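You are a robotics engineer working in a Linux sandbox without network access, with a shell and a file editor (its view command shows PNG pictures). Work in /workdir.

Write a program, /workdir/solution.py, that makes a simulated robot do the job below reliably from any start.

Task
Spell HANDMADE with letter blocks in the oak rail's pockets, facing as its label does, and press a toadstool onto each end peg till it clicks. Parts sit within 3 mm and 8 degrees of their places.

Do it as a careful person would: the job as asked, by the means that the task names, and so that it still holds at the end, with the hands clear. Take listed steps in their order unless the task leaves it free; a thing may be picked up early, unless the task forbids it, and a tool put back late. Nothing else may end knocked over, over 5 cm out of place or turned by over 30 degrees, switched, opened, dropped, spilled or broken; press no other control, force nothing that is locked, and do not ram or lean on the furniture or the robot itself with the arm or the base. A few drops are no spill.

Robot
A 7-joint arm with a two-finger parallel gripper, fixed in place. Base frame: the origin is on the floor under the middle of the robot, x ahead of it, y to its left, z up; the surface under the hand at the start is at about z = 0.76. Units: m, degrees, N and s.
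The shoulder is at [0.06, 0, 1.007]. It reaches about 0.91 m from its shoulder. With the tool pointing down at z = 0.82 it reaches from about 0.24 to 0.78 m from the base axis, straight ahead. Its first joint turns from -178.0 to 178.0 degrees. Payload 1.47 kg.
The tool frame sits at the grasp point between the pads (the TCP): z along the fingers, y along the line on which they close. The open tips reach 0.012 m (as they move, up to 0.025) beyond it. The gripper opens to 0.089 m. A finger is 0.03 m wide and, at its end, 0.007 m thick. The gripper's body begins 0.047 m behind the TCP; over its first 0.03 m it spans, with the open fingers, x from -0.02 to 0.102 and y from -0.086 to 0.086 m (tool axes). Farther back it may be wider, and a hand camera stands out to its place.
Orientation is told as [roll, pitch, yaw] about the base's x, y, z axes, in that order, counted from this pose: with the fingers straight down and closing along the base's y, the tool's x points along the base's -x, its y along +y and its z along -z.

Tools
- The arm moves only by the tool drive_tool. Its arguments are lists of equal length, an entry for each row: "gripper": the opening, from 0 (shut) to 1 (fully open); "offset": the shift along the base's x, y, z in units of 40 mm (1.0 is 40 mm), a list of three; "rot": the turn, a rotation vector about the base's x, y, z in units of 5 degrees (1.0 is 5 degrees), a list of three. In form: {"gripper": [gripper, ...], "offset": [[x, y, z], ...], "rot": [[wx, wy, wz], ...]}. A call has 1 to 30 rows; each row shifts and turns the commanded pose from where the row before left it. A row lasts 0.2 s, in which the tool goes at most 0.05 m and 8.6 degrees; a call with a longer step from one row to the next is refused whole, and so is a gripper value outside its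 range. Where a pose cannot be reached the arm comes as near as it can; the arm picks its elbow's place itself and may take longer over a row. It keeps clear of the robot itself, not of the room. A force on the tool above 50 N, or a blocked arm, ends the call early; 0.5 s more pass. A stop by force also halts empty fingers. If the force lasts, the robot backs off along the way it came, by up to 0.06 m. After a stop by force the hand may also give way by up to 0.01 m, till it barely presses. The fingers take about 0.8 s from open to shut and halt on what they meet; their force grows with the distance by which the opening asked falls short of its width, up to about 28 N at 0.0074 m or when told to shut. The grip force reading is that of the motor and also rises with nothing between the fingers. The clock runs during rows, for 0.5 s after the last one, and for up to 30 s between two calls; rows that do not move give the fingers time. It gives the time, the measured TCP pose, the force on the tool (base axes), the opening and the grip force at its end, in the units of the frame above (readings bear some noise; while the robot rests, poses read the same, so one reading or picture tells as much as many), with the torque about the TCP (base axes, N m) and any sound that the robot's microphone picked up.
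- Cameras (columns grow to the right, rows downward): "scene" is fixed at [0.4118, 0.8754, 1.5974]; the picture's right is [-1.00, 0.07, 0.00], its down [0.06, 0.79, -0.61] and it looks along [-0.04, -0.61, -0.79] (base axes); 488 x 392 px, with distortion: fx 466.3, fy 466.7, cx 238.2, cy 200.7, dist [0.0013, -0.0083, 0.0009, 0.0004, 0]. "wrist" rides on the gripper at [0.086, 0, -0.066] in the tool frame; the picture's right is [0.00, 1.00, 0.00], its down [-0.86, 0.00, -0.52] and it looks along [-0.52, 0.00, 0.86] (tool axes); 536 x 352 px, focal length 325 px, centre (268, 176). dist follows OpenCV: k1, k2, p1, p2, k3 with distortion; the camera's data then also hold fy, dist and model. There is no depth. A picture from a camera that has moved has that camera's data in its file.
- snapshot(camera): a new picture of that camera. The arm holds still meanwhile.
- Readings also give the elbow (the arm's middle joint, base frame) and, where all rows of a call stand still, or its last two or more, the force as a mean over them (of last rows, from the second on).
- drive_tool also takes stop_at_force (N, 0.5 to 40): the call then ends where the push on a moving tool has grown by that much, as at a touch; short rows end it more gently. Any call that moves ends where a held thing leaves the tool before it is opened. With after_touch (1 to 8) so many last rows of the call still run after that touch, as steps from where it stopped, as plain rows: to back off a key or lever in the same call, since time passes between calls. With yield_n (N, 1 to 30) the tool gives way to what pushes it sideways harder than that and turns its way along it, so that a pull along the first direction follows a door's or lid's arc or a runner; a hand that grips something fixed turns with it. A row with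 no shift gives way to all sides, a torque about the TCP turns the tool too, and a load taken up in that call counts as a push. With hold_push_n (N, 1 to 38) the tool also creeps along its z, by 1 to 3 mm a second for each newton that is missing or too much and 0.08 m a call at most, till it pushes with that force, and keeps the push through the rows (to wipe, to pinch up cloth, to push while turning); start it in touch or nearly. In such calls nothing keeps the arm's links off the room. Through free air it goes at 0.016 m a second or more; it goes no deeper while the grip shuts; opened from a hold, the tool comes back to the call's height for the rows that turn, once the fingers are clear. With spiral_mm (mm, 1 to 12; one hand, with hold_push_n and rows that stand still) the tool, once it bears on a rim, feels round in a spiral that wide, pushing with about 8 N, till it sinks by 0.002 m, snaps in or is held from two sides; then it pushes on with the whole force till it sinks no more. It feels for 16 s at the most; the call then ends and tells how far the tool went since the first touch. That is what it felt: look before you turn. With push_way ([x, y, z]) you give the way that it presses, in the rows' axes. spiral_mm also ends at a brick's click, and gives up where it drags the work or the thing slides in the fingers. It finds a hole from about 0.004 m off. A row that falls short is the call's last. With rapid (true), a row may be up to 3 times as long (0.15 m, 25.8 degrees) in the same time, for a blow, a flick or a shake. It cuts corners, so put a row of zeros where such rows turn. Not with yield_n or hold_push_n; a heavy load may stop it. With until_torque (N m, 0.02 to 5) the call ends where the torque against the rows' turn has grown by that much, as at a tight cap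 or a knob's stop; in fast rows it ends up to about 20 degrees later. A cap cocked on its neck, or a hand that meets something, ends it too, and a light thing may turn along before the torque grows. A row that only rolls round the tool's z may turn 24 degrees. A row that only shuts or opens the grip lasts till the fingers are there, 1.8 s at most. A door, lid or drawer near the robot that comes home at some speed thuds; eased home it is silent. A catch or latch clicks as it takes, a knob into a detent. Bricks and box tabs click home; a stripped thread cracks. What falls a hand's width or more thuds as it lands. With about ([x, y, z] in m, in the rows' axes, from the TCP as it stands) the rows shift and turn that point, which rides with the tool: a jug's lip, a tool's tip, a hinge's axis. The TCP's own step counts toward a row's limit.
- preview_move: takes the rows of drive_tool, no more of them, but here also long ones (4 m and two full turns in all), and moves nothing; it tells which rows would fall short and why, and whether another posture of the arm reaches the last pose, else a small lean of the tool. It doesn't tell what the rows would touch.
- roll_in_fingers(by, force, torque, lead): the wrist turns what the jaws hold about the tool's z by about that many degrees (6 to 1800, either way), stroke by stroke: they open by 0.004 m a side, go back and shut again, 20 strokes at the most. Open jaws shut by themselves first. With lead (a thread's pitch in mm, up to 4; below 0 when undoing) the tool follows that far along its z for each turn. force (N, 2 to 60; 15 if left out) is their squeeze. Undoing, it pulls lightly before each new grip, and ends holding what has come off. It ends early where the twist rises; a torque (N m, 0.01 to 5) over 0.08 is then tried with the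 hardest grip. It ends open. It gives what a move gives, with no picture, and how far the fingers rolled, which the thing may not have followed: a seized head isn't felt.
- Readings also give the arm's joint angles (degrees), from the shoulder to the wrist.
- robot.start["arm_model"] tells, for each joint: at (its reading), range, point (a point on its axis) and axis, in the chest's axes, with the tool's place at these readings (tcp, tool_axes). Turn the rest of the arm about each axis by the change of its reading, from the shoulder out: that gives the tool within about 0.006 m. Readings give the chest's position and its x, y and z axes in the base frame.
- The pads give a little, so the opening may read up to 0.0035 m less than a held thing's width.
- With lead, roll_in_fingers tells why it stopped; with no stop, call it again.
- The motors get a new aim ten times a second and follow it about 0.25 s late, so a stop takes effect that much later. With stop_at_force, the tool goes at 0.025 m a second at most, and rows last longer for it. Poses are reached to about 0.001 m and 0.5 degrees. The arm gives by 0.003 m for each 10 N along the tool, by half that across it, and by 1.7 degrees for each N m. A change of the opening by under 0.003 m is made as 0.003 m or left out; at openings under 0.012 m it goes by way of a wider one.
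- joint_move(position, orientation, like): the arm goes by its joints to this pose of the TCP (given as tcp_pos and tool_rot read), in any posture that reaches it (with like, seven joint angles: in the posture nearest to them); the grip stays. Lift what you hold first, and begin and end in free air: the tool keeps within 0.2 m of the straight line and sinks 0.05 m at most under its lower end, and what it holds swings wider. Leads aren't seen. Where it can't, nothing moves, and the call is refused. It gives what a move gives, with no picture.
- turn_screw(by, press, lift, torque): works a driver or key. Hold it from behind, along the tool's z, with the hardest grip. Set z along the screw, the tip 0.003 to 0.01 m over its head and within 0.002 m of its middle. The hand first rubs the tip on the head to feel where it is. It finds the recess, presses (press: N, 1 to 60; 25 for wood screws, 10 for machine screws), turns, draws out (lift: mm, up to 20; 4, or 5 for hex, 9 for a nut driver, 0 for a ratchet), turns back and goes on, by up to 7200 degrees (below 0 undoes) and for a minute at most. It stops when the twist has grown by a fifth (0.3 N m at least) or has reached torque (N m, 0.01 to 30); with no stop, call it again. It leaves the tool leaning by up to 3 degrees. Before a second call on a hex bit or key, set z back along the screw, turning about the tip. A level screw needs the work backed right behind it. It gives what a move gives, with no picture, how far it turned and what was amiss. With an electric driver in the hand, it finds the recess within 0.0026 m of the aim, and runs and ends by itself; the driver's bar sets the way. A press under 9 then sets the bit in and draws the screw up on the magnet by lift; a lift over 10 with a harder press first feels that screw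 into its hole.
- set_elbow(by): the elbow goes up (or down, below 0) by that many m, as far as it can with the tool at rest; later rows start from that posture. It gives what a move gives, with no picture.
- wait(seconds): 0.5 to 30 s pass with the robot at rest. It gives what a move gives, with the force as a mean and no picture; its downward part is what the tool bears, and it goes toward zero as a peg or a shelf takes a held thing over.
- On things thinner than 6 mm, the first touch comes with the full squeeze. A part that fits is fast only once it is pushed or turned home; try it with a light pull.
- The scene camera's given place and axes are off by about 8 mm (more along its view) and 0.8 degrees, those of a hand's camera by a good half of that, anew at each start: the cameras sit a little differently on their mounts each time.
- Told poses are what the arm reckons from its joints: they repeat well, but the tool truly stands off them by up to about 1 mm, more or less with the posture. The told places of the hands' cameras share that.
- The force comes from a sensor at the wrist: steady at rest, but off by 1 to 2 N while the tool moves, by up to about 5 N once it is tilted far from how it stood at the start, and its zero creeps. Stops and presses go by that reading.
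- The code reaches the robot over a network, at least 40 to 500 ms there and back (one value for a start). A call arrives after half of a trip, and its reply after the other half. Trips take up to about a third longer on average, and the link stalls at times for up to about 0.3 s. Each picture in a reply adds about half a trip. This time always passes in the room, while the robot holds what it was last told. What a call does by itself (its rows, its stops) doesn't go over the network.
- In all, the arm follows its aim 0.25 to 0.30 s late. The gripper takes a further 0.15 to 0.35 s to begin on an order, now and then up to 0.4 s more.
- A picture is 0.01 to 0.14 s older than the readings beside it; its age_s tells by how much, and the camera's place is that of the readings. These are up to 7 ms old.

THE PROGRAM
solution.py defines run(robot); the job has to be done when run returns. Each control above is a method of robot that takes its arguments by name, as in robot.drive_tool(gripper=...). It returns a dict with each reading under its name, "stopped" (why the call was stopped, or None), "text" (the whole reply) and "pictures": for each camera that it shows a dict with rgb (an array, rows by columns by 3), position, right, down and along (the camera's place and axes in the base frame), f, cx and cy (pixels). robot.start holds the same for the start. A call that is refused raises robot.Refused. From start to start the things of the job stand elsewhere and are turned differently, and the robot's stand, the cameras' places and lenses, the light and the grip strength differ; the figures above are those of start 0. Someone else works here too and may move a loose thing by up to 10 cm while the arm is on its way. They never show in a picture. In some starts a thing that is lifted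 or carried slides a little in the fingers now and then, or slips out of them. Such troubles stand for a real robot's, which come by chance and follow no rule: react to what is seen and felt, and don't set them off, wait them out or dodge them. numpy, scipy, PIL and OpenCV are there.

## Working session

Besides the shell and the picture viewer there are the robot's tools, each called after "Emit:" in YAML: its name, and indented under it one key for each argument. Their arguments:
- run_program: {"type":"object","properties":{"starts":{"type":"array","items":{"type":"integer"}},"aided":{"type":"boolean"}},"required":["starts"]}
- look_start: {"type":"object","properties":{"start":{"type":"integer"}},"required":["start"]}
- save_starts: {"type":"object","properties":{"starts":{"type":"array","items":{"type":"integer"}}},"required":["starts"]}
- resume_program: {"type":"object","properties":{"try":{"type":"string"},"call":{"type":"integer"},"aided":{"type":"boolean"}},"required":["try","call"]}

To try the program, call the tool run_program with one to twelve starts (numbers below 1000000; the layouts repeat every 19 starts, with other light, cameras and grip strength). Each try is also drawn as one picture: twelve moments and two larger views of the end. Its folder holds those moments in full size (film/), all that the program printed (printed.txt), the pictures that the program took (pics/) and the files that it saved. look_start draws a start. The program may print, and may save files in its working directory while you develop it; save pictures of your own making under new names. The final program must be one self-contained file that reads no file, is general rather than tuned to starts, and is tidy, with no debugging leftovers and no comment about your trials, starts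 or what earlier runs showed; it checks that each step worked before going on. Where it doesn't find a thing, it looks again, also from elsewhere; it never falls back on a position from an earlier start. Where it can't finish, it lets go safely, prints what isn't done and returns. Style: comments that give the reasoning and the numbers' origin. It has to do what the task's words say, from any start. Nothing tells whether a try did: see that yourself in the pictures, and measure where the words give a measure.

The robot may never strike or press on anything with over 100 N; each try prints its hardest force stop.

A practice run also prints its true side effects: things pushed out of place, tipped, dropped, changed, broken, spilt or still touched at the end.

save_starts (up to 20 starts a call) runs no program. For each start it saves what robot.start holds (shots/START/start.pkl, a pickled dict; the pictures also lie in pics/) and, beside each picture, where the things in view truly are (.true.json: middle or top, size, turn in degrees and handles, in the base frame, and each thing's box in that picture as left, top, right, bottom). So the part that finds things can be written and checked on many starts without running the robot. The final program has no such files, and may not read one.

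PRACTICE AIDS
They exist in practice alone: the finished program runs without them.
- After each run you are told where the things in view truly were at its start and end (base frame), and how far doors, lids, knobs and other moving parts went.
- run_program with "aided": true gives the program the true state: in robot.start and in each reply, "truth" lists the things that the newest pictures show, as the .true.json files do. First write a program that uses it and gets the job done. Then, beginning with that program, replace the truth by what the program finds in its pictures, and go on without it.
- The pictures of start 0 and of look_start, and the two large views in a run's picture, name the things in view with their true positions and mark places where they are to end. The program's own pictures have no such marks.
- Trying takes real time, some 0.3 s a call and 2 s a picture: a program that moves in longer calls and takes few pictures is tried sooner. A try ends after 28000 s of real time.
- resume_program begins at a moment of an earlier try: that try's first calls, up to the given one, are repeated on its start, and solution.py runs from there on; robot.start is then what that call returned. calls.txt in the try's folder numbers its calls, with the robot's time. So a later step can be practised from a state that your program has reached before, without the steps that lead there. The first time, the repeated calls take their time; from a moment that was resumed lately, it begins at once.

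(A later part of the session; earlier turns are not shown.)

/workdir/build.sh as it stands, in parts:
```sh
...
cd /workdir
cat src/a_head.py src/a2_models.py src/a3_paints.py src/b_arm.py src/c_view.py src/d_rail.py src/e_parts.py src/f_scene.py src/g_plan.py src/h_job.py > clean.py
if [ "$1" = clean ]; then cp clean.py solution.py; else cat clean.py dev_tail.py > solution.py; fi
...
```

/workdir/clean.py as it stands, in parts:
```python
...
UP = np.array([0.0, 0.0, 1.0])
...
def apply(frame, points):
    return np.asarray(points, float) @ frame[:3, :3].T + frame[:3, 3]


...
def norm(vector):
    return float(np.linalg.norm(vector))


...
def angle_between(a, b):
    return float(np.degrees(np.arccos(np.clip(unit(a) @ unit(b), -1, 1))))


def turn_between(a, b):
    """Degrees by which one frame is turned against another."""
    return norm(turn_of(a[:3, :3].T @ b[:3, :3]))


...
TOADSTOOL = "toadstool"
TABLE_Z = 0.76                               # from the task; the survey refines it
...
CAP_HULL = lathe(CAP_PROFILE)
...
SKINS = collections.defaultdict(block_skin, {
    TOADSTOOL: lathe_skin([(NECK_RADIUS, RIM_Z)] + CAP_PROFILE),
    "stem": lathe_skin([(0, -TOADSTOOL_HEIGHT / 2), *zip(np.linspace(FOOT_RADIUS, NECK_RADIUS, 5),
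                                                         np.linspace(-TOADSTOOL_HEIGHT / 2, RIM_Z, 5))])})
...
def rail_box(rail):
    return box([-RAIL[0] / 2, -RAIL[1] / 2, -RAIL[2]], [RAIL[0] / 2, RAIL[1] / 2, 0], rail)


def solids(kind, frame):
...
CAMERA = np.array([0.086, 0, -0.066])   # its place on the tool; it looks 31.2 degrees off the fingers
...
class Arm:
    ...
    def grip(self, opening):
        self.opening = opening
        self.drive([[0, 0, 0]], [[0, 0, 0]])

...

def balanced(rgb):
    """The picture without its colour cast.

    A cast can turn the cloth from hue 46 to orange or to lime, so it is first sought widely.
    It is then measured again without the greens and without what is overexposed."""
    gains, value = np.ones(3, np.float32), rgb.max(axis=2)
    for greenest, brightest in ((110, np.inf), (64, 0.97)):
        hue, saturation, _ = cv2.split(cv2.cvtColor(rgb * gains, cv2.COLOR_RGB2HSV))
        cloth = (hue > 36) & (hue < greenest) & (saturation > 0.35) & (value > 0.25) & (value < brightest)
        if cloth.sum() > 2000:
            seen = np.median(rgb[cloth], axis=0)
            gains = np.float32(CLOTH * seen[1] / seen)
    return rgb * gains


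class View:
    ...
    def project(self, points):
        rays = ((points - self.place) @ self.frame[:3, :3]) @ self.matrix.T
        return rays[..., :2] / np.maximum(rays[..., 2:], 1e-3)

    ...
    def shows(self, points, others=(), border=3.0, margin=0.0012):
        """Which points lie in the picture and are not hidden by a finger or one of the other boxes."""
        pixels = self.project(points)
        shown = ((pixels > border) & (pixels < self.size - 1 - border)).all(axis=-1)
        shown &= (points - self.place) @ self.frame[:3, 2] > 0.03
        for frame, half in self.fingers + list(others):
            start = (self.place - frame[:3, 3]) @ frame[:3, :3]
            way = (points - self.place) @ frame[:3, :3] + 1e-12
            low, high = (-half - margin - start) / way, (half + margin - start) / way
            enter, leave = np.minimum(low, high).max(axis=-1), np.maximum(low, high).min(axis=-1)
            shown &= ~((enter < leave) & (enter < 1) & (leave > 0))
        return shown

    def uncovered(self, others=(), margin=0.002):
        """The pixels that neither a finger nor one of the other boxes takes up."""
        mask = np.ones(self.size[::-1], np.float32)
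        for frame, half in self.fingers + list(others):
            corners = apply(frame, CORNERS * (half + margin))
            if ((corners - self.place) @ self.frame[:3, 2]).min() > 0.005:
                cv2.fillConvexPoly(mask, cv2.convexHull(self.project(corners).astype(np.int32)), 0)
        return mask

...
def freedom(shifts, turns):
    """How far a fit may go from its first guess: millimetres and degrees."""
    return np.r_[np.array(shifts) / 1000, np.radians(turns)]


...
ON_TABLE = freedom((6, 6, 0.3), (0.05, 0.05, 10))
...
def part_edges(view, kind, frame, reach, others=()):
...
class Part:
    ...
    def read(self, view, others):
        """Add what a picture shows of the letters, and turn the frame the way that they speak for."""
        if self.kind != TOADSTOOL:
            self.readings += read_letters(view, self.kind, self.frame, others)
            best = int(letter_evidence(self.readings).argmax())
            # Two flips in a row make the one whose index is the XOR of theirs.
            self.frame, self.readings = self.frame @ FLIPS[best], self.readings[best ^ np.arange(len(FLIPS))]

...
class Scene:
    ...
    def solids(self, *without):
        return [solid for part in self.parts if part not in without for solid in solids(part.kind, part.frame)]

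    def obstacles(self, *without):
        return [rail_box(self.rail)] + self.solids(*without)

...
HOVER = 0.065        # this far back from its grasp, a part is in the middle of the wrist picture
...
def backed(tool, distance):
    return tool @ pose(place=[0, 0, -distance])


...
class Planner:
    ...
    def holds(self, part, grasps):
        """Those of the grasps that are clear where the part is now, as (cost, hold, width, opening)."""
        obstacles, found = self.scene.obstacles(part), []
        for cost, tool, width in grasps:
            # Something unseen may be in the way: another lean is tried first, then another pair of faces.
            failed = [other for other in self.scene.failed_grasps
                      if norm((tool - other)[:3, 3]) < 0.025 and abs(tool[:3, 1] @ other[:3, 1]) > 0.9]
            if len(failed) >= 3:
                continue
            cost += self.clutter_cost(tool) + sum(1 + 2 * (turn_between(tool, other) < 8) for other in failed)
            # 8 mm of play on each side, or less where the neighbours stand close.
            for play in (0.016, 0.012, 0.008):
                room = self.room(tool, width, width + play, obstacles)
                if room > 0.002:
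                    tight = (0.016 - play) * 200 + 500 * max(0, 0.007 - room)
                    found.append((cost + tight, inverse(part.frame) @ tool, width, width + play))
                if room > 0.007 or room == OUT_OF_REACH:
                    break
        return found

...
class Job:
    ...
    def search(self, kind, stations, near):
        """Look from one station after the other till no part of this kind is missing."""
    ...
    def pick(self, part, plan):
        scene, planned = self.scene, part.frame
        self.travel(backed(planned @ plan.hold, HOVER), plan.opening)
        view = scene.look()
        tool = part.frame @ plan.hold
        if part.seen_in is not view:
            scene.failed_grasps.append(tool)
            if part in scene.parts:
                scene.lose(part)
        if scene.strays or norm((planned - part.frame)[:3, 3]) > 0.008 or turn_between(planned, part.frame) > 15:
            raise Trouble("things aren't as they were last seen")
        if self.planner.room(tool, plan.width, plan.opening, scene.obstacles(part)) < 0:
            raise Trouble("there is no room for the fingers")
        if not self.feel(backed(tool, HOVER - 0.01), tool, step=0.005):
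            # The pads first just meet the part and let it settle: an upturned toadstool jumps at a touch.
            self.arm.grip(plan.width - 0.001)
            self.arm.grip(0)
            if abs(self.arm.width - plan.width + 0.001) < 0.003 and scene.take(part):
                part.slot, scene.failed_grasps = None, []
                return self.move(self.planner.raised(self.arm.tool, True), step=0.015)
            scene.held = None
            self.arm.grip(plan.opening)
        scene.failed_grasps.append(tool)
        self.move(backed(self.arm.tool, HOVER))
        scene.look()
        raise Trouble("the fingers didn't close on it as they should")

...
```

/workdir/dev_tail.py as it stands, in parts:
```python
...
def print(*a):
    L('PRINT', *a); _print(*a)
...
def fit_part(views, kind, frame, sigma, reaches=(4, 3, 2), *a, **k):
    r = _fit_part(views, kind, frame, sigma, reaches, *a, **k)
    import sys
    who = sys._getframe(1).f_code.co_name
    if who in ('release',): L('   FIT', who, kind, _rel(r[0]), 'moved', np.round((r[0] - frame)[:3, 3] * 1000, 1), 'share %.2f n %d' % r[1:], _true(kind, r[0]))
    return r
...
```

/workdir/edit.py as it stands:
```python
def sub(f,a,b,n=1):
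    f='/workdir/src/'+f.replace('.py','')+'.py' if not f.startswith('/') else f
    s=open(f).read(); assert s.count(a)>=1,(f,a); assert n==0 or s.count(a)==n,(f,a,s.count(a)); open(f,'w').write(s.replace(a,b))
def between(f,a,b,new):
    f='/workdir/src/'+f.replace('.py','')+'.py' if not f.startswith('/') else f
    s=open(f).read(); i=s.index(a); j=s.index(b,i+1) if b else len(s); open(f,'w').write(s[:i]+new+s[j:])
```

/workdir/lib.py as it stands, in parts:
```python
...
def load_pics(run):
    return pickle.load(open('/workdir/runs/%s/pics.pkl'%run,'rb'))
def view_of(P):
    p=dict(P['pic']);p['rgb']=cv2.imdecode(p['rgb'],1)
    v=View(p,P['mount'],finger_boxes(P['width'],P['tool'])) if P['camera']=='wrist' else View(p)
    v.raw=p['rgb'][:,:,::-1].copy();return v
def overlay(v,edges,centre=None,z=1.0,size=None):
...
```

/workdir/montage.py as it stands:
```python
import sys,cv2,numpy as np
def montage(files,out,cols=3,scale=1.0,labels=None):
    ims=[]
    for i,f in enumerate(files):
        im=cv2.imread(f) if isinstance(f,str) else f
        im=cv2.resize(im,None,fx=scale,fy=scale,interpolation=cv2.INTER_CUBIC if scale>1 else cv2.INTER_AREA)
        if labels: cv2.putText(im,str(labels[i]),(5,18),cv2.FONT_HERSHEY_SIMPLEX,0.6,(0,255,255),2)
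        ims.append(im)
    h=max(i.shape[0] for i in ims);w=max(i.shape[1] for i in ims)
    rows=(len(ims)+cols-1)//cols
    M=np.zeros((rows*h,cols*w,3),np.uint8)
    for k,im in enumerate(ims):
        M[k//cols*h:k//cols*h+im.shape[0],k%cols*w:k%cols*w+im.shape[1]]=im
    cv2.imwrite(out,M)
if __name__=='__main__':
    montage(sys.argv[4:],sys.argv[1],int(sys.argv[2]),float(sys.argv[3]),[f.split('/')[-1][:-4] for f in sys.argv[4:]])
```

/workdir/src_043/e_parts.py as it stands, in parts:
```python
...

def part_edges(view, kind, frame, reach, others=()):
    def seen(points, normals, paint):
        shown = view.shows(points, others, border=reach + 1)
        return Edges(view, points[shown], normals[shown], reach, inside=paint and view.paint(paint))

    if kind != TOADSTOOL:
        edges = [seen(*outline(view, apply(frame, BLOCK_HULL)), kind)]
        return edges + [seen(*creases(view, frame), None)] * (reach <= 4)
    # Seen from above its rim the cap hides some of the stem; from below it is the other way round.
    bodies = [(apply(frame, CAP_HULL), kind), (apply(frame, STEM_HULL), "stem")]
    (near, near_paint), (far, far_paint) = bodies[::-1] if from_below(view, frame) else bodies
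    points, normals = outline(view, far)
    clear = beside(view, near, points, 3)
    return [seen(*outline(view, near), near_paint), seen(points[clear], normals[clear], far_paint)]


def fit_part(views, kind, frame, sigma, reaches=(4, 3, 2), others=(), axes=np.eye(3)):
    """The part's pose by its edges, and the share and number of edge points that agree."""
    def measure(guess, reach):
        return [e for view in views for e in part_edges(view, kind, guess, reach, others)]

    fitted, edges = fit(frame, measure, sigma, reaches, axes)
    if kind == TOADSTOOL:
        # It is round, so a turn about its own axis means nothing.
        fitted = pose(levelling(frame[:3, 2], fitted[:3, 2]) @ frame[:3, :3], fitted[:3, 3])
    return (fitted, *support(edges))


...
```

```bash
cd /workdir; cat > t58.py <<'E'
from lib import *
from montage import montage
ims=[];labels=[]
import re
jobs=[]
for f in sorted(glob.glob('runs/04[0-4]*/log.txt')+glob.glob('runs/039*/log.txt')):
    L=open(f).read().split('\n')
    for i,l in enumerate(L):
        m=re.search(r'PICK toadstool.*tilt (\d+)->',l)
        if m and int(m.group(1))>20:
            n=next((int(x.split()[1]) for x in L[i:] if x.startswith('  PIC ')),None)
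            if n is not None: jobs.append((f.split('/')[1],n,int(m.group(1))))
last=None
for run,n,tilt in jobs:
    if last!=run: PP=load_pics(run); last=run
    P=PP[n]; v=view_of(P)
    ts=[(k,f) for k,f,s,h in P['parts'] if k==TOADSTOOL]
    k,f=min(ts,key=lambda t:norm(t[1][:3,3]-P['tool'][:3,3]))
    others=[rail_box(P['rail'])]+[s for k2,f2,_,_ in P['parts'] if f2 is not f for s in solids(k2,f2)]
    out=''
    for fr_ in (ON_TABLE,freedom((6,6,1),(4,4,10)),freedom((6,6,0.5),(8,8,10))):
        fr,share,count=fit_part([v],k,f,fr_,(6,4,3,2),others)
        out+=' | %.2f n %3d mv %s turn %.1f'%(share,count,np.round((fr-f)[:3,3]*1000,1),turn_between(fr,f))
    print(run,n,tilt,out)
    if run=='044_start1023':
        for fr_ in (ON_TABLE,freedom((6,6,1),(4,4,10))):
            fr,share,count=fit_part([v],k,f,fr_,(6,4,3,2),others)
            ims.append(overlay(v,part_edges(v,k,fr,2,others),v.project(f[:3,3]),2.2,(380,380)));labels.append(run[4:]+' '+str(n))
montage(ims,'v/a.png',4,1.0,labels)
E
python3 t58.py
```

```text
039_start10 18 180  | 0.79 n 110 mv [-0.  -0.9  0.1] turn 0.0 | 0.82 n 111 mv [-0.4  0.8 -0.2] turn 3.8 | 0.78 n 108 mv [-0.2  0.1 -0. ] turn 3.9
039_start10 23 88  | 0.71 n  84 mv [ 0.  -0.  -0.2] turn 2.9 | 0.91 n 111 mv [-1.   0.2 -0.3] turn 6.6 | 0.93 n 114 mv [-0.8  0.2 -0.1] turn 6.6
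039_start12 18 70  | 0.84 n  99 mv [-0.2  0.2 -0. ] turn 0.6 | 0.82 n  98 mv [-0.5  0.3 -0.4] turn 1.4 | 0.83 n  99 mv [-0.4  0.3 -0.2] turn 1.4
039_start12 23 72  | 0.95 n 119 mv [ 0.1  0.7 -0.2] turn 0.3 | 0.95 n 118 mv [ 0.1  0.7 -0.5] turn 0.9 | 0.95 n 120 mv [ 0.   0.7 -0.2] turn 0.8
039_start12 41 81  | 0.77 n  73 mv [ 0.2 -0.2 -0.1] turn 0.2 | 0.74 n  70 mv [-0.3  0.4 -0.3] turn 0.5 | 0.72 n  68 mv [-0.   0.1 -0.2] turn 0.3
039_start12 54 72  | 0.91 n 114 mv [ 0.5 -0.3 -0.1] turn 0.4 | 0.91 n 113 mv [ 0.5 -0.3 -0.5] turn 0.4 | 0.92 n 115 mv [ 0.5 -0.3 -0.2] turn 0.5
039_start13 18 180  | 0.76 n 104 mv [-0.1  0.1  0.1] turn 0.0 | 0.71 n  96 mv [ 0.5 -1.1 -0.2] turn 2.9 | 0.79 n 106 mv [ 0.3 -0.8 -0.1] turn 3.7
039_start13 23 88  | 0.73 n  95 mv [ 0.5  0.2 -0. ] turn 0.8 | 0.91 n 120 mv [0.  0.2 1.1] turn 4.3 | 0.89 n 117 mv [-0.1  0.3  0.5] turn 4.6
039_start13 41 180  | 0.67 n  91 mv [-0.1  1.4  0.3] turn 0.0 | 0.68 n  92 mv [-0.1  1.5  0.2] turn 2.9 | 0.67 n  91 mv [-0.2  1.8  0.1] turn 3.4
039_start13 46 88  | 0.73 n  71 mv [ 0.3 -1.6  0.1] turn 1.2 | 0.79 n  77 mv [ 0.2 -1.1  0.9] turn 6.9 | 0.74 n  72 mv [ 0.5 -2.   0.5] turn 6.8
039_start13 56 171  | 0.63 n  86 mv [1.  0.8 0.1] turn 0.3 | 0.66 n  89 mv [1.5 1.2 0. ] turn 2.2 | 0.65 n  88 mv [ 1.5  1.3 -0. ] turn 2.1
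039_start13 61 87  | 0.86 n  83 mv [ 0.3 -0.8  0. ] turn 5.1 | 0.84 n  81 mv [ 0.  -1.1  0.5] turn 7.1 | 0.82 n  80 mv [ 0.1 -1.6  0.4] turn 8.4
039_start2 18 159  | 0.69 n  81 mv [-0.5  0.4  0. ] turn 0.1 | 0.81 n  93 mv [-0.9  0.5  0. ] turn 3.4 | 0.81 n  93 mv [-0.9  0.5 -0. ] turn 3.4
039_start2 23 77  | 0.62 n  80 mv [ 0.5  0.2 -0. ] turn 0.8 | 0.95 n 121 mv [ 0.2  0.2 -0.5] turn 5.9 | 0.95 n 121 mv [ 0.1  0.2 -0.3] turn 6.0
039_start2 41 123  | 0.86 n 107 mv [ 0.  -0.2 -0. ] turn 0.3 | 0.86 n 107 mv [ 0.2 -0.   0.3] turn 0.6 | 0.86 n 108 mv [ 0.1 -0.1  0.1] turn 0.7
039_start2 51 73  | 0.86 n 111 mv [ 0.2 -0.5 -0.1] turn 0.0 | 0.87 n 112 mv [ 0.2 -0.5  0. ] turn 0.9 | 0.88 n 113 mv [ 0.2 -0.5  0. ] turn 0.9
039_start4 18 180  | 0.69 n  92 mv [-0.4 -0.7  0.1] turn 0.0 | 0.78 n 104 mv [-0.5 -0.9  0.2] turn 4.1 | 0.77 n 101 mv [-0.5 -1.1  0.1] turn 3.9
039_start4 23 91  | 0.80 n 114 mv [-0.1  0.1  0.1] turn 0.1 | 0.85 n 121 mv [-0.5  0.1  0.8] turn 2.1 | 0.81 n 116 mv [-0.3  0.1  0.4] turn 2.4
039_start4 28 68  | 0.86 n 109 mv [-1.4 -0.3 -0. ] turn 0.0 | 0.94 n 119 mv [-1.1 -0.3 -0.3] turn 2.2 | 0.95 n 121 mv [-1.1 -0.3 -0.2] turn 2.3
039_start4 40 69  | 0.86 n  82 mv [-0.6 -0.3 -0. ] turn 2.2 | 0.88 n  84 mv [-0.8  0.  -0.2] turn 6.2 | 0.83 n  79 mv [-0.7  0.4 -0.1] turn 7.7
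039_start4 50 180  | 0.63 n  83 mv [ 0.2  1.  -0.1] turn 0.0 | 0.69 n  91 mv [ 0.4  1.5 -0.5] turn 3.6 | 0.66 n  86 mv [ 0.3  1.6 -0.5] turn 3.0
039_start4 55 88  | 0.66 n  73 mv [-0.8 -0.  -0.1] turn 5.9 | 0.82 n  94 mv [ 0.1 -1.2 -0.1] turn 6.1 | 0.81 n  92 mv [ 0.1 -1.1 -0. ] turn 6.2
039_start4 56 88  | 0.61 n  68 mv [ 0.8 -0.5 -0.1] turn 8.5 | 0.85 n  97 mv [ 0.7 -1.4 -0. ] turn 8.8 | 0.83 n  96 mv [ 0.7 -1.4 -0.1] turn 8.8
039_start4 66 180  | 0.79 n 108 mv [-1.   0.8 -0. ] turn 0.0 | 0.84 n 113 mv [-1.3  1.1  0.4] turn 3.8 | 0.80 n 108 mv [-1.1  1.   0.4] turn 4.4
039_start4 71 80  | 0.68 n  86 mv [-0.2  0.7 -0. ] turn 0.1 | 0.90 n 116 mv [-0.1  0.1  0.3] turn 4.3 | 0.88 n 114 mv [-0.1  0.1  0.1] turn 4.3
039_start4 80 71  | 0.77 n  74 mv [-0.7 -0.2  0. ] turn 1.1 | 0.80 n  77 mv [-0.4 -0.1  0.1] turn 2.2 | 0.80 n  77 mv [-0.5 -0.1  0.1] turn 2.6
039_start5 22 71  | 0.83 n 109 mv [ 0.  -0.3 -0.1] turn 0.5 | 0.82 n 108 mv [ 0.  -0.  -0.5] turn 1.3 | 0.83 n 110 mv [ 0.  -0.2 -0.2] turn 1.4
039_start5 27 73  | 0.92 n 113 mv [ 0.2 -0.2 -0.2] turn 0.3 | 0.92 n 113 mv [ 0.1 -0.2 -0.3] turn 1.2 | 0.93 n 114 mv [ 0.1 -0.2 -0.1] turn 1.3
039_start5 37 82  | 0.74 n  96 mv [0.  0.2 0. ] turn 0.6 | 0.80 n 103 mv [-0.2  0.8 -1.9] turn 5.2 | 0.79 n 103 mv [-0.1  0.6 -0.7] turn 5.8
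039_start5 42 89  | 0.76 n  94 mv [-1.4 -0.1 -0.1] turn 0.3 | 0.86 n 108 mv [-0.5 -0.2 -0.3] turn 4.2 | 0.87 n 109 mv [-0.6 -0.2 -0.1] turn 4.2
039_start5 55 46  | 0.83 n  89 mv [ 0.1  0.2 -0.1] turn 0.1 | 0.79 n  84 mv [0.2 0.2 0. ] turn 0.8 | 0.80 n  86 mv [0.1 0.2 0. ] turn 0.8
039_start8 23 180  | 0.65 n  83 mv [0.  0.5 0.2] turn 0.0 | 0.63 n  77 mv [ 2.5  3.1 -0.7] turn 2.6 | 0.69 n  86 mv [ 1.4  1.9 -0.2] turn 3.5
039_start8 28 88  | 0.85 n  76 mv [ 0.7 -2.   0.1] turn 0.2 | 0.85 n  76 mv [ 0.6 -1.7  0.8] turn 6.5 | 0.89 n  79 mv [ 0.8 -2.5  0.5] turn 6.3
039_start8 30 88  | 0.72 n  87 mv [-0.5  1.5 -0.1] turn 1.5 | 0.96 n 117 mv [-0.4  1.1  0.4] turn 4.9 | 0.95 n 114 mv [-0.4  1.   0.2] turn 5.0
039_start9 17 180  | 0.84 n 102 mv [ 0.1  0.7 -0. ] turn 0.0 | 0.88 n 106 mv [0.2 0.6 0.2] turn 0.6 | 0.88 n 106 mv [0.1 0.7 0.1] turn 0.8
039_start9 22 72  | 0.91 n  87 mv [-1.2 -0.4 -0. ] turn 0.4 | 0.90 n  86 mv [-1.  -0.3 -0.2] turn 0.3 | 0.90 n  86 mv [-1.1 -0.4 -0.1] turn 0.5
039_start9 32 180  | 0.61 n  81 mv [ 1.5 -1.2  0.2] turn 0.0 | 0.66 n  86 mv [ 1.3 -1.2  0.4] turn 3.0 | 0.69 n  91 mv [ 1.5 -1.2  0.3] turn 3.0
039_start9 37 89  | 0.80 n 117 mv [-0.6 -0.   0.1] turn 0.3 | 0.80 n 117 mv [-0.6 -0.1  0.1] turn 0.4 | 0.80 n 117 mv [-0.6 -0.1  0.1] turn 0.5
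039_start9 42 89  | 0.79 n  74 mv [ 2.6 -0.1  0.3] turn 0.9 | 0.75 n  71 mv [ 1.1 -0.3  1.1] turn 2.0 | 0.77 n  72 mv [ 2.4 -0.1  0.7] turn 3.6
039_start9 55 180  | 0.65 n  86 mv [-0.8 -0.4  0.1] turn 0.0 | 0.72 n  94 mv [-0.9 -0.9 -0.1] turn 4.0 | 0.73 n  95 mv [-0.9 -0.8 -0. ] turn 4.1
039_start9 60 88  | 0.17 n  16 mv [ 1.4 -3.2 -0.1] turn 9.0 | 0.15 n  16 mv [ 5.7 -5.5  0. ] turn 26.0 | 0.30 n  32 mv [ 6.2 -8.2  0.4] turn 21.8
039_start9 64 93  | 0.94 n 119 mv [-0.2 -0.4 -0. ] turn 0.6 | 0.94 n 118 mv [-0.2 -0.7 -0.6] turn 0.8 | 0.93 n 118 mv [-0.2 -0.5 -0.2] turn 0.7
039_start9 66 93  | 0.41 n  45 mv [-0.1  0.6  0.1] turn 0.5 | 0.41 n  46 mv [-0.4  1.4  0.6] turn 0.9 | 0.41 n  45 mv [-0.2  0.8  0.3] turn 1.0
039_start9 70 93  | 0.77 n 105 mv [-0.   0.2  0.1] turn 1.0 | 0.77 n 105 mv [-0.1  0.2 -0.2] turn 3.1 | 0.77 n 105 mv [-0.1  0.2 -0. ] turn 3.6
039_start9 79 180  | 0.73 n  96 mv [ 0.2  0.2 -0.1] turn 0.0 | 0.78 n 102 mv [0.2 0.3 0.3] turn 5.2 | 0.76 n 100 mv [-0.3  0.2  0.1] turn 5.3
039_start9 89 74  | 0.80 n 101 mv [ 0.1  0.2 -0.2] turn 0.3 | 0.96 n 121 mv [ 0.2  0.2 -0.1] turn 2.6 | 0.94 n 119 mv [ 0.2  0.2 -0.1] turn 2.6
040_start12 34 180  | 0.61 n  81 mv [-1.4 -1.1  0.1] turn 0.0 | 0.60 n  79 mv [-2.5 -2.  -0.5] turn 2.4 | 0.66 n  86 mv [-2.  -1.5 -0.2] turn 2.3
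040_start12 39 88  | 0.77 n  96 mv [ 0.5  0.1 -0.1] turn 0.3 | 0.91 n 116 mv [ 0.6 -0.4  0.5] turn 4.3 | 0.91 n 115 mv [ 0.6 -0.5  0.2] turn 4.4
040_start12 49 180  | 0.79 n 105 mv [ 0.5 -0.5  0.4] turn 0.0 | 0.83 n 109 mv [ 0.7 -0.7  0.7] turn 3.4 | 0.80 n 107 mv [-0.2  0.   0.3] turn 3.7
040_start12 54 69  | 0.91 n  87 mv [ 0.   0.2 -0.2] turn 1.5 | 0.85 n  81 mv [ 0.  -0.7 -0.8] turn 3.2 | 0.92 n  88 mv [ 0.   0.1 -0.4] turn 2.7
040_start13 23 180  | 0.67 n  92 mv [-0.   1.8 -0.2] turn 0.0 | 0.66 n  88 mv [ 0.3  3.3 -0.7] turn 2.6 | 0.67 n  91 mv [ 0.1  2.6 -0.5] turn 2.2
040_start13 28 88  | 0.80 n  78 mv [ 0.2 -1.5  0.1] turn 2.7 | 0.82 n  80 mv [ 0.4 -1.3  0.7] turn 7.0 | 0.89 n  86 mv [ 0.6 -2.1  0.6] turn 9.5
040_start13 38 180  | 0.77 n 106 mv [ 0.2 -0.5  0. ] turn 0.0 | 0.79 n 108 mv [ 0.2 -0.4  0.3] turn 4.0 | 0.81 n 112 mv [ 0.2 -0.4  0.3] turn 4.2
040_start13 43 87  | 0.80 n  78 mv [ 0.6 -2.   0.1] turn 3.5 | 0.81 n  79 mv [ 0.6 -1.6  0.9] turn 8.2 | 0.78 n  76 mv [ 0.7 -2.4  0.6] turn 7.6
040_start2 23 94  | 0.92 n 111 mv [-0.1 -0.1  0.1] turn 0.3 | 0.89 n 108 mv [-0.1 -0.1  0.2] turn 0.2 | 0.89 n 109 mv [-0.  -0.1  0.1] turn 0.3
040_start2 28 77  | 0.71 n  71 mv [ 1.1  1.7 -0.2] turn 13.1 | 0.81 n  93 mv [ 0.3 -0.5  0.2] turn 17.5 | 0.77 n  88 mv [ 0.3 -0.6  0.2] turn 17.6
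040_start2 36 69  | 0.84 n  83 mv [-0.  -0.  -0.1] turn 0.5 | 0.84 n  82 mv [-0.6  0.1 -0.4] turn 1.7 | 0.82 n  80 mv [-0.5  0.1 -0.2] turn 3.7
040_start2 46 180  | 0.63 n  85 mv [-0.9  1.2  0.1] turn 0.0 | 0.74 n  98 mv [-1.5  2.3 -0.3] turn 3.2 | 0.71 n  95 mv [-1.6  2.3 -0.3] turn 2.9
040_start2 51 86  | 0.79 n  77 mv [ 0.8 -2.5  0.1] turn 2.2 | 0.81 n  79 mv [ 0.5 -2.3  0.9] turn 8.7 | 0.73 n  72 mv [ 0.7 -3.1  0.6] turn 8.7
040_start4 18 180  | 1.00 n  19 mv [-1.5 -0.6  0. ] turn 0.0 | 1.00 n  19 mv [-1.5 -0.5  0. ] turn 0.3 | 1.00 n  19 mv [-2.  -0.9 -0.1] turn 0.6
040_start4 22 180  | 0.61 n  82 mv [-0.   0.  -0.2] turn 0.0 | 0.68 n  90 mv [ 2.2 -0.3 -0.8] turn 3.3 | 0.69 n  91 mv [ 1.7 -0.2 -0.6] turn 3.1
040_start4 27 72  | 0.85 n 108 mv [ 0.1  0.1 -0.2] turn 0.3 | 0.87 n 110 mv [ 0.1  0.1 -0.5] turn 0.7 | 0.85 n 107 mv [ 0.1  0.1 -0.2] turn 0.7
040_start4 42 159  | 0.85 n  67 mv [-0.1  0.3 -0.1] turn 0.2 | 0.81 n  64 mv [ 0.3 -0.  -0. ] turn 3.1 | 0.81 n  64 mv [0.2 0.1 0. ] turn 3.4
040_start4 47 159  | 0.87 n  73 mv [-0.4  0.5 -0. ] turn 1.0 | 0.83 n  69 mv [-0.2  0.2  0.1] turn 3.3 | 0.82 n  69 mv [-0.2  0.3 -0. ] turn 2.2
040_start4 53 159  | 0.83 n  75 mv [-0.5  0.3  0.1] turn 1.2 | 0.85 n  77 mv [-0.1 -0.  -0.3] turn 3.6 | 0.86 n  79 mv [-0.   0.  -0.2] turn 3.5
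040_start4 58 88  | 0.72 n  91 mv [-0.5  0.2 -0. ] turn 0.1 | 0.89 n 115 mv [-0.5 -0.4  0.7] turn 4.1 | 0.90 n 115 mv [-0.4 -0.5  0.3] turn 4.3
040_start5 19 180  | 0.96 n  22 mv [-0.8  1.8 -0. ] turn 0.0 | 1.00 n  24 mv [-0.5  1.2 -0.2] turn 1.7 | 1.00 n  23 mv [-0.6  1.3 -0.1] turn 1.7
040_start5 23 180  | 0.81 n  99 mv [ 0.5 -0.   0. ] turn 0.0 | 0.83 n 101 mv [ 0.4  0.  -0.1] turn 0.6 | 0.83 n 101 mv [ 0.4 -0.  -0.1] turn 0.7
040_start5 33 122  | 0.78 n 105 mv [-0.  -0.2  0.1] turn 0.9 | 0.84 n 112 mv [ 0.  -0.1 -0.1] turn 4.2 | 0.82 n 110 mv [ 0.  -0.1 -0.1] turn 4.2
040_start5 38 92  | 0.74 n  69 mv [ 0.6 -1.6  0. ] turn 4.4 | 0.81 n  75 mv [ 0.4 -1.8  0.3] turn 3.2 | 0.85 n  79 mv [ 0.5 -2.1  0.1] turn 3.2
040_start5 40 92  | 0.74 n  73 mv [ 0.8 -0.8 -0. ] turn 5.3 | 0.78 n  80 mv [ 0.6 -0.7  0.2] turn 4.1 | 0.79 n  81 mv [ 0.7 -0.9  0.1] turn 4.1
040_start5 42 92  | 0.78 n  87 mv [0.2 0.3 0. ] turn 1.0 | 0.86 n  96 mv [ 0.3  0.  -0.1] turn 2.6 | 0.84 n  94 mv [ 0.3  0.  -0.1] turn 2.7
040_start5 47 69  | 0.84 n 103 mv [ 0.5 -0.  -0. ] turn 2.5 | 0.95 n 117 mv [ 0.5 -0.3 -0.4] turn 3.4 | 0.93 n 115 mv [ 0.5 -0.3 -0.1] turn 3.3
040_start5 57 180  | 0.63 n  84 mv [ 0.6 -0.1  0.1] turn 0.0 | 0.65 n  84 mv [ 2.   1.6 -0.5] turn 2.9 | 0.63 n  82 mv [ 1.3  0.7 -0.1] turn 4.3
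040_start5 62 90  | 0.81 n  75 mv [ 0.1 -1.7  0.1] turn 0.6 | 0.84 n  78 mv [-0.  -1.3  0.6] turn 4.9 | 0.83 n  76 mv [ 0.  -2.   0.3] turn 5.0
040_start5 74 71  | 0.51 n  47 mv [-0.3 -0.4  0.1] turn 2.2 | 0.51 n  47 mv [0.  0.1 0.2] turn 1.3 | 0.46 n  43 mv [-0.7 -0.5  0.3] turn 9.6
040_start5 78 70  | 0.51 n  47 mv [-0.1 -0.9 -0.1] turn 5.8 | 0.47 n  43 mv [-1.4 -2.9 -1.3] turn 1.4 | 0.57 n  52 mv [-0.1 -2.2 -0.3] turn 8.4
040_start5 82 70  | 0.95 n 116 mv [0.1 0.2 0.1] turn 0.4 | 0.95 n 116 mv [0.1 0.2 0.1] turn 0.6 | 0.94 n 115 mv [0.1 0.2 0.1] turn 0.6
040_start5 87 71  | 0.77 n  99 mv [ 0.2 -0.1  0. ] turn 0.4 | 0.80 n 103 mv [ 0.1 -0.9  0.7] turn 3.5 | 0.81 n 102 mv [ 0.1 -0.7  0.4] turn 4.1
040_start5 92 64  | 0.80 n  75 mv [-0.5  0.8 -0.2] turn 0.9 | 0.77 n  72 mv [-0.2 -0.3 -0.7] turn 1.3 | 0.80 n  74 mv [-0.2 -0.2 -0.3] turn 5.3
040_start9 24 180  | 0.83 n  55 mv [ 0.3 -0.5 -0.2] turn 0.0 | 0.85 n  56 mv [ 0.4 -0.8 -0.2] turn 2.4 | 0.81 n  54 mv [ 0.7 -1.2 -0.1] turn 3.7
040_start9 28 180  | 0.69 n  90 mv [-0.4  0.1  0. ] turn 0.0 | 0.77 n  98 mv [-2.5  0.9 -0.8] turn 4.1 | 0.73 n  94 mv [-1.5  0.6 -0.4] turn 3.8
040_start9 33 87  | 0.80 n  76 mv [-0.2 -1.1  0.1] turn 0.3 | 0.81 n  77 mv [-0.3 -0.9  0.8] turn 7.4 | 0.82 n  77 mv [-0.1 -1.7  0.5] turn 8.1
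040_start9 46 70  | 0.86 n  82 mv [-0.2 -0.1 -0. ] turn 0.3 | 0.88 n  83 mv [-0.2 -0.2 -0.1] turn 1.1 | 0.88 n  84 mv [-0.2 -0.1 -0. ] turn 0.5
041_start1 134 180  | 0.56 n  73 mv [ 1.   0.4 -0.3] turn 0.0 | 0.62 n  79 mv [ 1.   2.6 -1. ] turn 2.6 | 0.64 n  83 mv [ 1.   1.3 -0.6] turn 2.3
041_start1 138 180  | 0.58 n  76 mv [ 0.1  1.  -0. ] turn 0.0 | 0.65 n  83 mv [-0.4  1.7 -0.3] turn 3.5 | 0.70 n  90 mv [-0.1  1.2 -0.1] turn 3.4
041_start1 142 180  | 0.69 n  89 mv [-1.  -0.6  0.3] turn 0.0 | 0.72 n  92 mv [-1.5 -0.7  0.1] turn 2.9 | 0.72 n  92 mv [-1.5 -0.7  0.1] turn 3.1
041_start1 147 87  | 0.80 n  74 mv [-0.  -1.1  0.1] turn 3.6 | 0.83 n  76 mv [-0.3 -1.   0.6] turn 5.5 | 0.76 n  70 mv [-0.2 -1.8  0.4] turn 6.4
041_start11 120 71  | 0.81 n  79 mv [ 0.6 -0.4  0. ] turn 1.4 | 0.87 n  85 mv [ 0.3 -0.3  0.2] turn 0.6 | 0.84 n  82 mv [ 0.4 -0.3  0.1] turn 1.3
041_start11 128 134  | 0.84 n 103 mv [-0.2 -0.1 -0.1] turn 0.1 | 0.82 n  99 mv [0.  0.2 0.6] turn 2.0 | 0.83 n 101 mv [-0.1  0.1  0.2] turn 1.7
041_start11 133 95  | 0.83 n  79 mv [-1.9  4.   0.1] turn 2.6 | 0.89 n  85 mv [-1.7  3.3  0.5] turn 1.1 | 0.84 n  80 mv [-2.1  3.6  0.2] turn 2.1
041_start17 144 180  | 0.78 n 107 mv [ 1.6 -0.2 -0.1] turn 0.0 | 0.80 n 108 mv [ 0.7 -0.2 -0.1] turn 4.8 | 0.81 n 109 mv [ 0.6 -0.2 -0.1] turn 4.6
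041_start17 149 180  | 0.69 n  94 mv [-0.2 -0.1  0. ] turn 0.0 | 0.76 n 103 mv [-0.4  0.1  0.1] turn 4.3 | 0.76 n 103 mv [-0.5  0.4  0. ] turn 4.8
041_start17 154 180  | 0.75 n 103 mv [ 0.7 -0.5 -0.1] turn 0.0 | 0.73 n  98 mv [ 0.1 -0.6  0. ] turn 4.0 | 0.81 n 109 mv [ 0.9 -0.5  0.2] turn 4.1
041_start17 159 74  | 0.75 n  99 mv [-1.3  0.7 -0.2] turn 0.2 | 0.87 n 113 mv [-1.3  0.7 -0.3] turn 3.1 | 0.91 n 118 mv [-1.3  0.7 -0.1] turn 3.1
041_start6 95 180  | 0.79 n  98 mv [-0.2 -0.   0. ] turn 0.0 | 0.85 n 104 mv [-0.7  0.8 -0. ] turn 4.0 | 0.89 n 108 mv [-0.7  0.8 -0. ] turn 4.2
041_start9 69 180  | 0.81 n  98 mv [ 0.3 -0.3 -0.1] turn 0.0 | 0.82 n  99 mv [ 0.3 -0.3  0.1] turn 0.9 | 0.83 n 100 mv [ 0.3 -0.3  0. ] turn 0.8
041_start9 74 79  | 0.69 n  66 mv [ 0.7  0.8 -0.1] turn 9.4 | 0.76 n  82 mv [ 1.6 -0.2  1. ] turn 15.2 | 0.73 n  79 mv [ 2.5 -0.2  0.5] turn 15.2
044_start1022 64 173  | 0.70 n  87 mv [-0.1  0.1  0. ] turn 0.8 | 0.76 n  94 mv [ 0.4  0.6 -0.1] turn 3.4 | 0.79 n  99 mv [ 0.3  0.5 -0.1] turn 4.7
044_start1022 69 91  | 0.83 n 109 mv [ 1.1 -0.4  0.1] turn 0.0 | 0.82 n 109 mv [ 1.3 -0.6  0.5] turn 1.8 | 0.83 n 111 mv [ 1.2 -0.5  0.2] turn 1.7
044_start1022 74 67  | 0.81 n  73 mv [ 0.5 -1.1 -0.2] turn 4.9 | 0.76 n  68 mv [-0.7 -0.  -0.6] turn 5.6 | 0.78 n  70 mv [ 0.6 -0.9 -0.5] turn 5.0
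044_start1022 79 180  | 0.81 n  93 mv [-1.1  0.3  0. ] turn 0.0 | 0.83 n  95 mv [-1.   0.3  0.1] turn 0.7 | 0.83 n  96 mv [-1.   0.3  0.1] turn 0.5
044_start1022 84 71  | 0.85 n  77 mv [-1.3  1.1 -0.1] turn 0.2 | 0.80 n  72 mv [-0.7  0.5 -0.7] turn 1.1 | 0.84 n  76 mv [-1.2  0.8 -0.3] turn 0.9
044_start1023 62 180  | 0.95 n  40 mv [ 0.9  0.1 -0. ] turn 0.0 | 0.90 n  38 mv [0.9 0.2 0.1] turn 1.1 | 0.90 n  38 mv [1.4 0.1 0.1] turn 0.7
044_start1023 66 180  | 1.00 n  26 mv [-0.   0.3  0.1] turn 0.0 | 1.00 n  26 mv [1.6 0.2 0.5] turn 2.0 | 0.96 n  25 mv [0.4 0.3 0.1] turn 2.1
044_start1023 70 180  | 0.66 n  89 mv [ 0.8 -1.9 -0.1] turn 0.0 | 0.70 n  93 mv [ 1.6 -3.2 -0.8] turn 2.4 | 0.67 n  89 mv [ 1.2 -2.5 -0.5] turn 2.7
044_start1023 75 88  | 0.69 n  74 mv [ 0.9  0.2 -0.1] turn 5.8 | 0.82 n  93 mv [ 1.9 -0.5 -0.1] turn 5.6 | 0.79 n  89 mv [ 1.4 -0.4  0.1] turn 5.6
```

View /workdir/v/a.png

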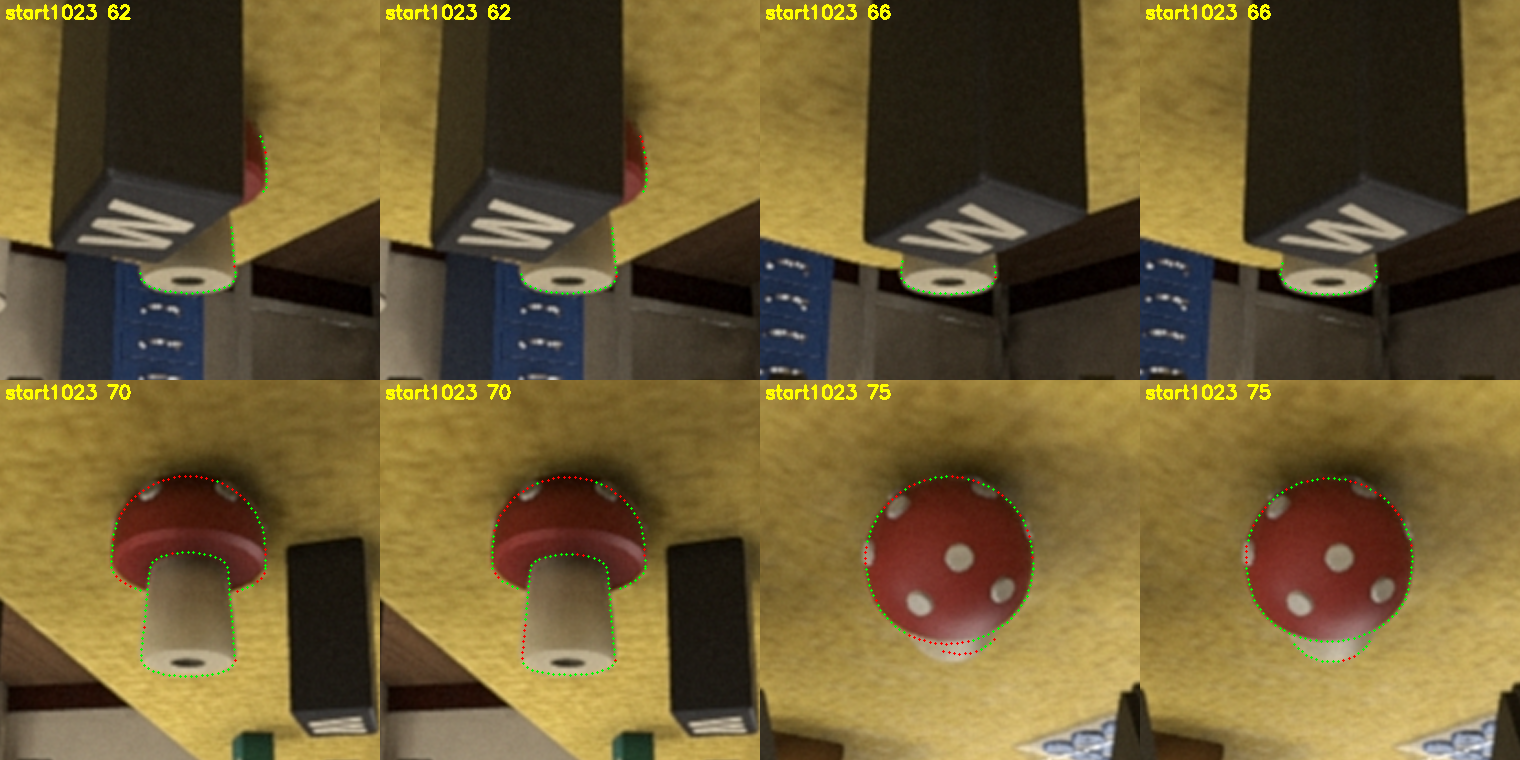

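```bash
cd /workdir; cat > t59.py <<'E'
from lib import *
import re,lib
jobs=[]
for f in sorted(glob.glob('runs/04[0-4]*/log.txt')+glob.glob('runs/039*/log.txt')):
    L=open(f).read().split('\n')
    for i,l in enumerate(L):
        m=re.search(r'PICK toadstool.*tilt (\d+)->',l)
        if m and int(m.group(1))>150:
            n=next((int(x.split()[1]) for x in L[i:] if x.startswith('  PIC ')),None)
            if n is not None: jobs.append((f.split('/')[1],n,int(m.group(1))))
jobs+=[('041_start1',26,180),('041_start1',30,180)]
last=None
src=open('src/e_parts.py').read()
a=src.index('def part_edges'); b=src.index('def fit_part')
orig=src[a:b]; clip=orig.replace('(apply(frame, CAP_HULL), kind)','(np.maximum(apply(frame, CAP_HULL), [-9,-9,TABLE_Z]), kind)')
res=[]
for run,n,tilt in jobs:
    if last!=run: PP=load_pics(run); last=run
    P=PP[n]; v=view_of(P)
    ts=[(k,f) for k,f,s,h in P['parts'] if k==TOADSTOOL and f[2,2]<0]
    if not ts: continue
    k,f=min(ts,key=lambda t:norm(t[1][:3,3]-P['tool'][:3,3]))
    tr=[t for t in P['truth'] or [] if 'toad' in t['name']]
    if not tr: continue
    t=min(tr,key=lambda t:norm(t['centre']-f[:3,3]))
    others=[rail_box(P['rail'])]+[s for k2,f2,_,_ in P['parts'] if f2 is not f for s in solids(k2,f2)]
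    row=[]
    for code in (orig,clip):
        exec(code,lib.__dict__)
        for fr_ in (ON_TABLE,freedom((6,6,0.5),(8,8,10))):
            fr,share,count=fit_part([v],k,f,fr_,(6,4,3,2),others)
            row.append([share,norm(fr[:3,3]-t['centre'])*1000,abs(angle_between(fr[:3,2],UP)-t.get('tilt',0))])
    res.append(row)
res=np.array(res); print(len(res)); print('mean\n',res.mean(0)); print('min share',res[:,:,0].min(0), 'p10',np.percentile(res[:,:,0],10,axis=0)); print('max',res.max(0)); print(res[-2:])
E
python3 t59.py
```

```text
38
mean
 [[0.71 1.78 0.06]
 [0.75 2.02 3.11]
 [0.71 1.85 0.06]
 [0.74 2.07 3.04]]
min share [0.38 0.43 0.38 0.43] p10 [0.6  0.65 0.6  0.64]
max [[1.   4.15 0.98]
 [1.   4.88 5.32]
 [1.   4.4  0.99]
 [1.   4.82 5.04]]
[[[0.38 4.15 0.  ]
  [0.47 4.88 1.89]
  [0.38 4.4  0.  ]
  [0.52 4.82 2.12]]

 [[0.41 3.8  0.01]
  [0.43 4.1  1.29]
  [0.41 3.89 0.01]
  [0.43 4.22 1.25]]]
```

```bash
cd /workdir; cp -r src src_044; python3 - <<'E'
from edit import *
between('c_view',"""        shown &= (points - self.place) @ self.frame[:3, 2] > 0.03
""","""    def uncovered(""","""        shown &= (points - self.place) @ self.frame[:3, 2] > 0.03
        return shown & in_sight(self.place, points, self.fingers + list(others), margin)

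""")
sub('c_view',"""def balanced(rgb):""","""def in_sight(eye, points, boxes, margin=0.0):
    \"\"\"Which points none of the boxes hides from the eye.\"\"\"
    clear = np.ones(points.shape[:-1], bool)
    for frame, half in boxes:
        start = (eye - frame[:3, 3]) @ frame[:3, :3]
        way = (points - eye) @ frame[:3, :3] + 1e-12
        low, high = (-half - margin - start) / way, (half + margin - start) / way
        enter, leave = np.minimum(low, high).max(axis=-1), np.maximum(low, high).min(axis=-1)
        clear &= ~((enter < leave) & (enter < 1) & (leave > 0))
    return clear


def balanced(rgb):""")
sub('g_plan',"""        obstacles, found = self.scene.obstacles(part), []
        for cost, tool, width in grasps:
""","""        obstacles, skin, found = self.scene.obstacles(part), apply(part.frame, SKINS[part.kind][0][::7]), []
        for cost, tool, width in grasps:
""")
sub('g_plan',"""            # 8 mm of play on each side, or less where the neighbours stand close.
""","""            # The picture before the grasp has to show half of the part at least.
            cost += 20 * max(0, 0.7 - in_sight(apply(backed(tool, HOVER), CAMERA), skin, obstacles).mean())
            # 8 mm of play on each side, or less where the neighbours stand close.
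""")
sub('h_job',"""            # The pads first just meet the part and let it settle: an upturned toadstool jumps at a touch.
            self.arm.grip(plan.width - 0.001)
            self.arm.grip(0)
""","""            # An upturned toadstool jumps at a touch, so the pads first just meet it and let it settle.
            if part.kind == TOADSTOOL and part.frame[2, 2] < -0.5:
                self.arm.grip(plan.width - 0.001)
            self.arm.grip(0)
""")
E
grep -n "margin" src/*.py | head -20; cat t53.py | head -50
```

```text
src/c_view.py:17:def in_sight(eye, points, boxes, margin=0.0):
src/c_view.py:23:        low, high = (-half - margin - start) / way, (half + margin - start) / way
src/c_view.py:92:    def shows(self, points, others=(), border=3.0, margin=0.0012):
src/c_view.py:97:        return shown & in_sight(self.place, points, self.fingers + list(others), margin)
src/c_view.py:99:    def uncovered(self, others=(), margin=0.002):
src/c_view.py:103:            corners = apply(frame, CORNERS * (half + margin))
src/d_rail.py:25:    shown = view.shows(points, others, border=reach + 2, margin=0.002)
src/d_rail.py:30:def match_rail(view, guess, span, yaws, cell, others=(), margin=0.002):
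src/d_rail.py:47:    valid = view.uncovered(others, margin)
src/d_rail.py:75:    return max(places, key=lambda p: sum(match_rail(v, p, 0.018, [0], 0.003, margin=0.007)[0] for v in views))
src/d_rail.py:83:    starts = [match_rail(view, shifted(rail, UP * height), 0.02, (-1.5, 0, 1.5), 0.0015, margin=0.007)[1]
src/e_parts.py:148:            free = view.uncovered(others, margin=0)
src/h_job.py:118:            _, rail = match_rail(view, rail, 0.07, np.arange(-6, 6.1, 1.0), 0.002, margin=0.007)
from lib import *
import re,multiprocessing as mp
cases=pickle.load(open('late.pkl','rb'))
class R: pass
def one(seed):
    rng=np.random.default_rng(seed); c=cases[seed%len(cases)]
    st=int(re.search(r'start(\d+)',c['run']).group(1))
    r=R(); r.start=pickle.load(open('shots/%d/start.pkl'%(st%19),'rb'))
    arm=Arm(r); arm.could_go=lambda *a: True
    sc=Scene(arm); sc.rail=c['rail']; sc.table=c['table']; sc.cloth=c['cloth']
    for k,f,s in c['parts']:
        p=Part(k,f); p.slot=s; sc.parts.append(p)
    pl=Planner(arm,sc); part=sc.loose(TOADSTOOL)[rng.integers(len(sc.loose(TOADSTOOL)))]
    home=part.frame[:3,3]; tilt=rng.choice([180,180,180,71,120])
    for _ in range(200):
        spot=home+rot_z(rng.uniform(0,360))@[rng.uniform(0.04,0.1),0,0]
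        f=resting(TOADSTOOL,rot_z(rng.uniform(0,360))@rot_x(tilt),spot,sc.table); pts=apply(f,hull_points(TOADSTOOL))
        if on_map(sc.cloth,pts).all() and min(box_distance(pts,s).min() for s in sc.obstacles(part))>0.002: break
    part.frame=f; t=time.time(); plan=pl.detour(part); rel=inverse(sc.rail)@f
    gap=min(box_distance(pts,s).min() for s in sc.obstacles(part))
    return '%d %s at %s r %.2f gap %.0f tilt %.0f -> %s (%.0fs)'%(seed,c['run'],np.round(rel[:2,3]*1000),norm((f[:3,3]-arm.shoulder)[:2]),gap*1000,tilt,
            None if plan is None else 'w %.3f open %.3f lean %.0f->%.0f to %.0f'%(plan.width,plan.opening,lean_of(f@plan.hold),lean_of(plan.goal@plan.hold),angle_between(plan.goal[:3,2],UP)),time.time()-t)
with mp.Pool(2) as p:
    for s in p.imap(one,[int(a) for a in sys.argv[1:]] or range(72)): print(s,flush=True)
```

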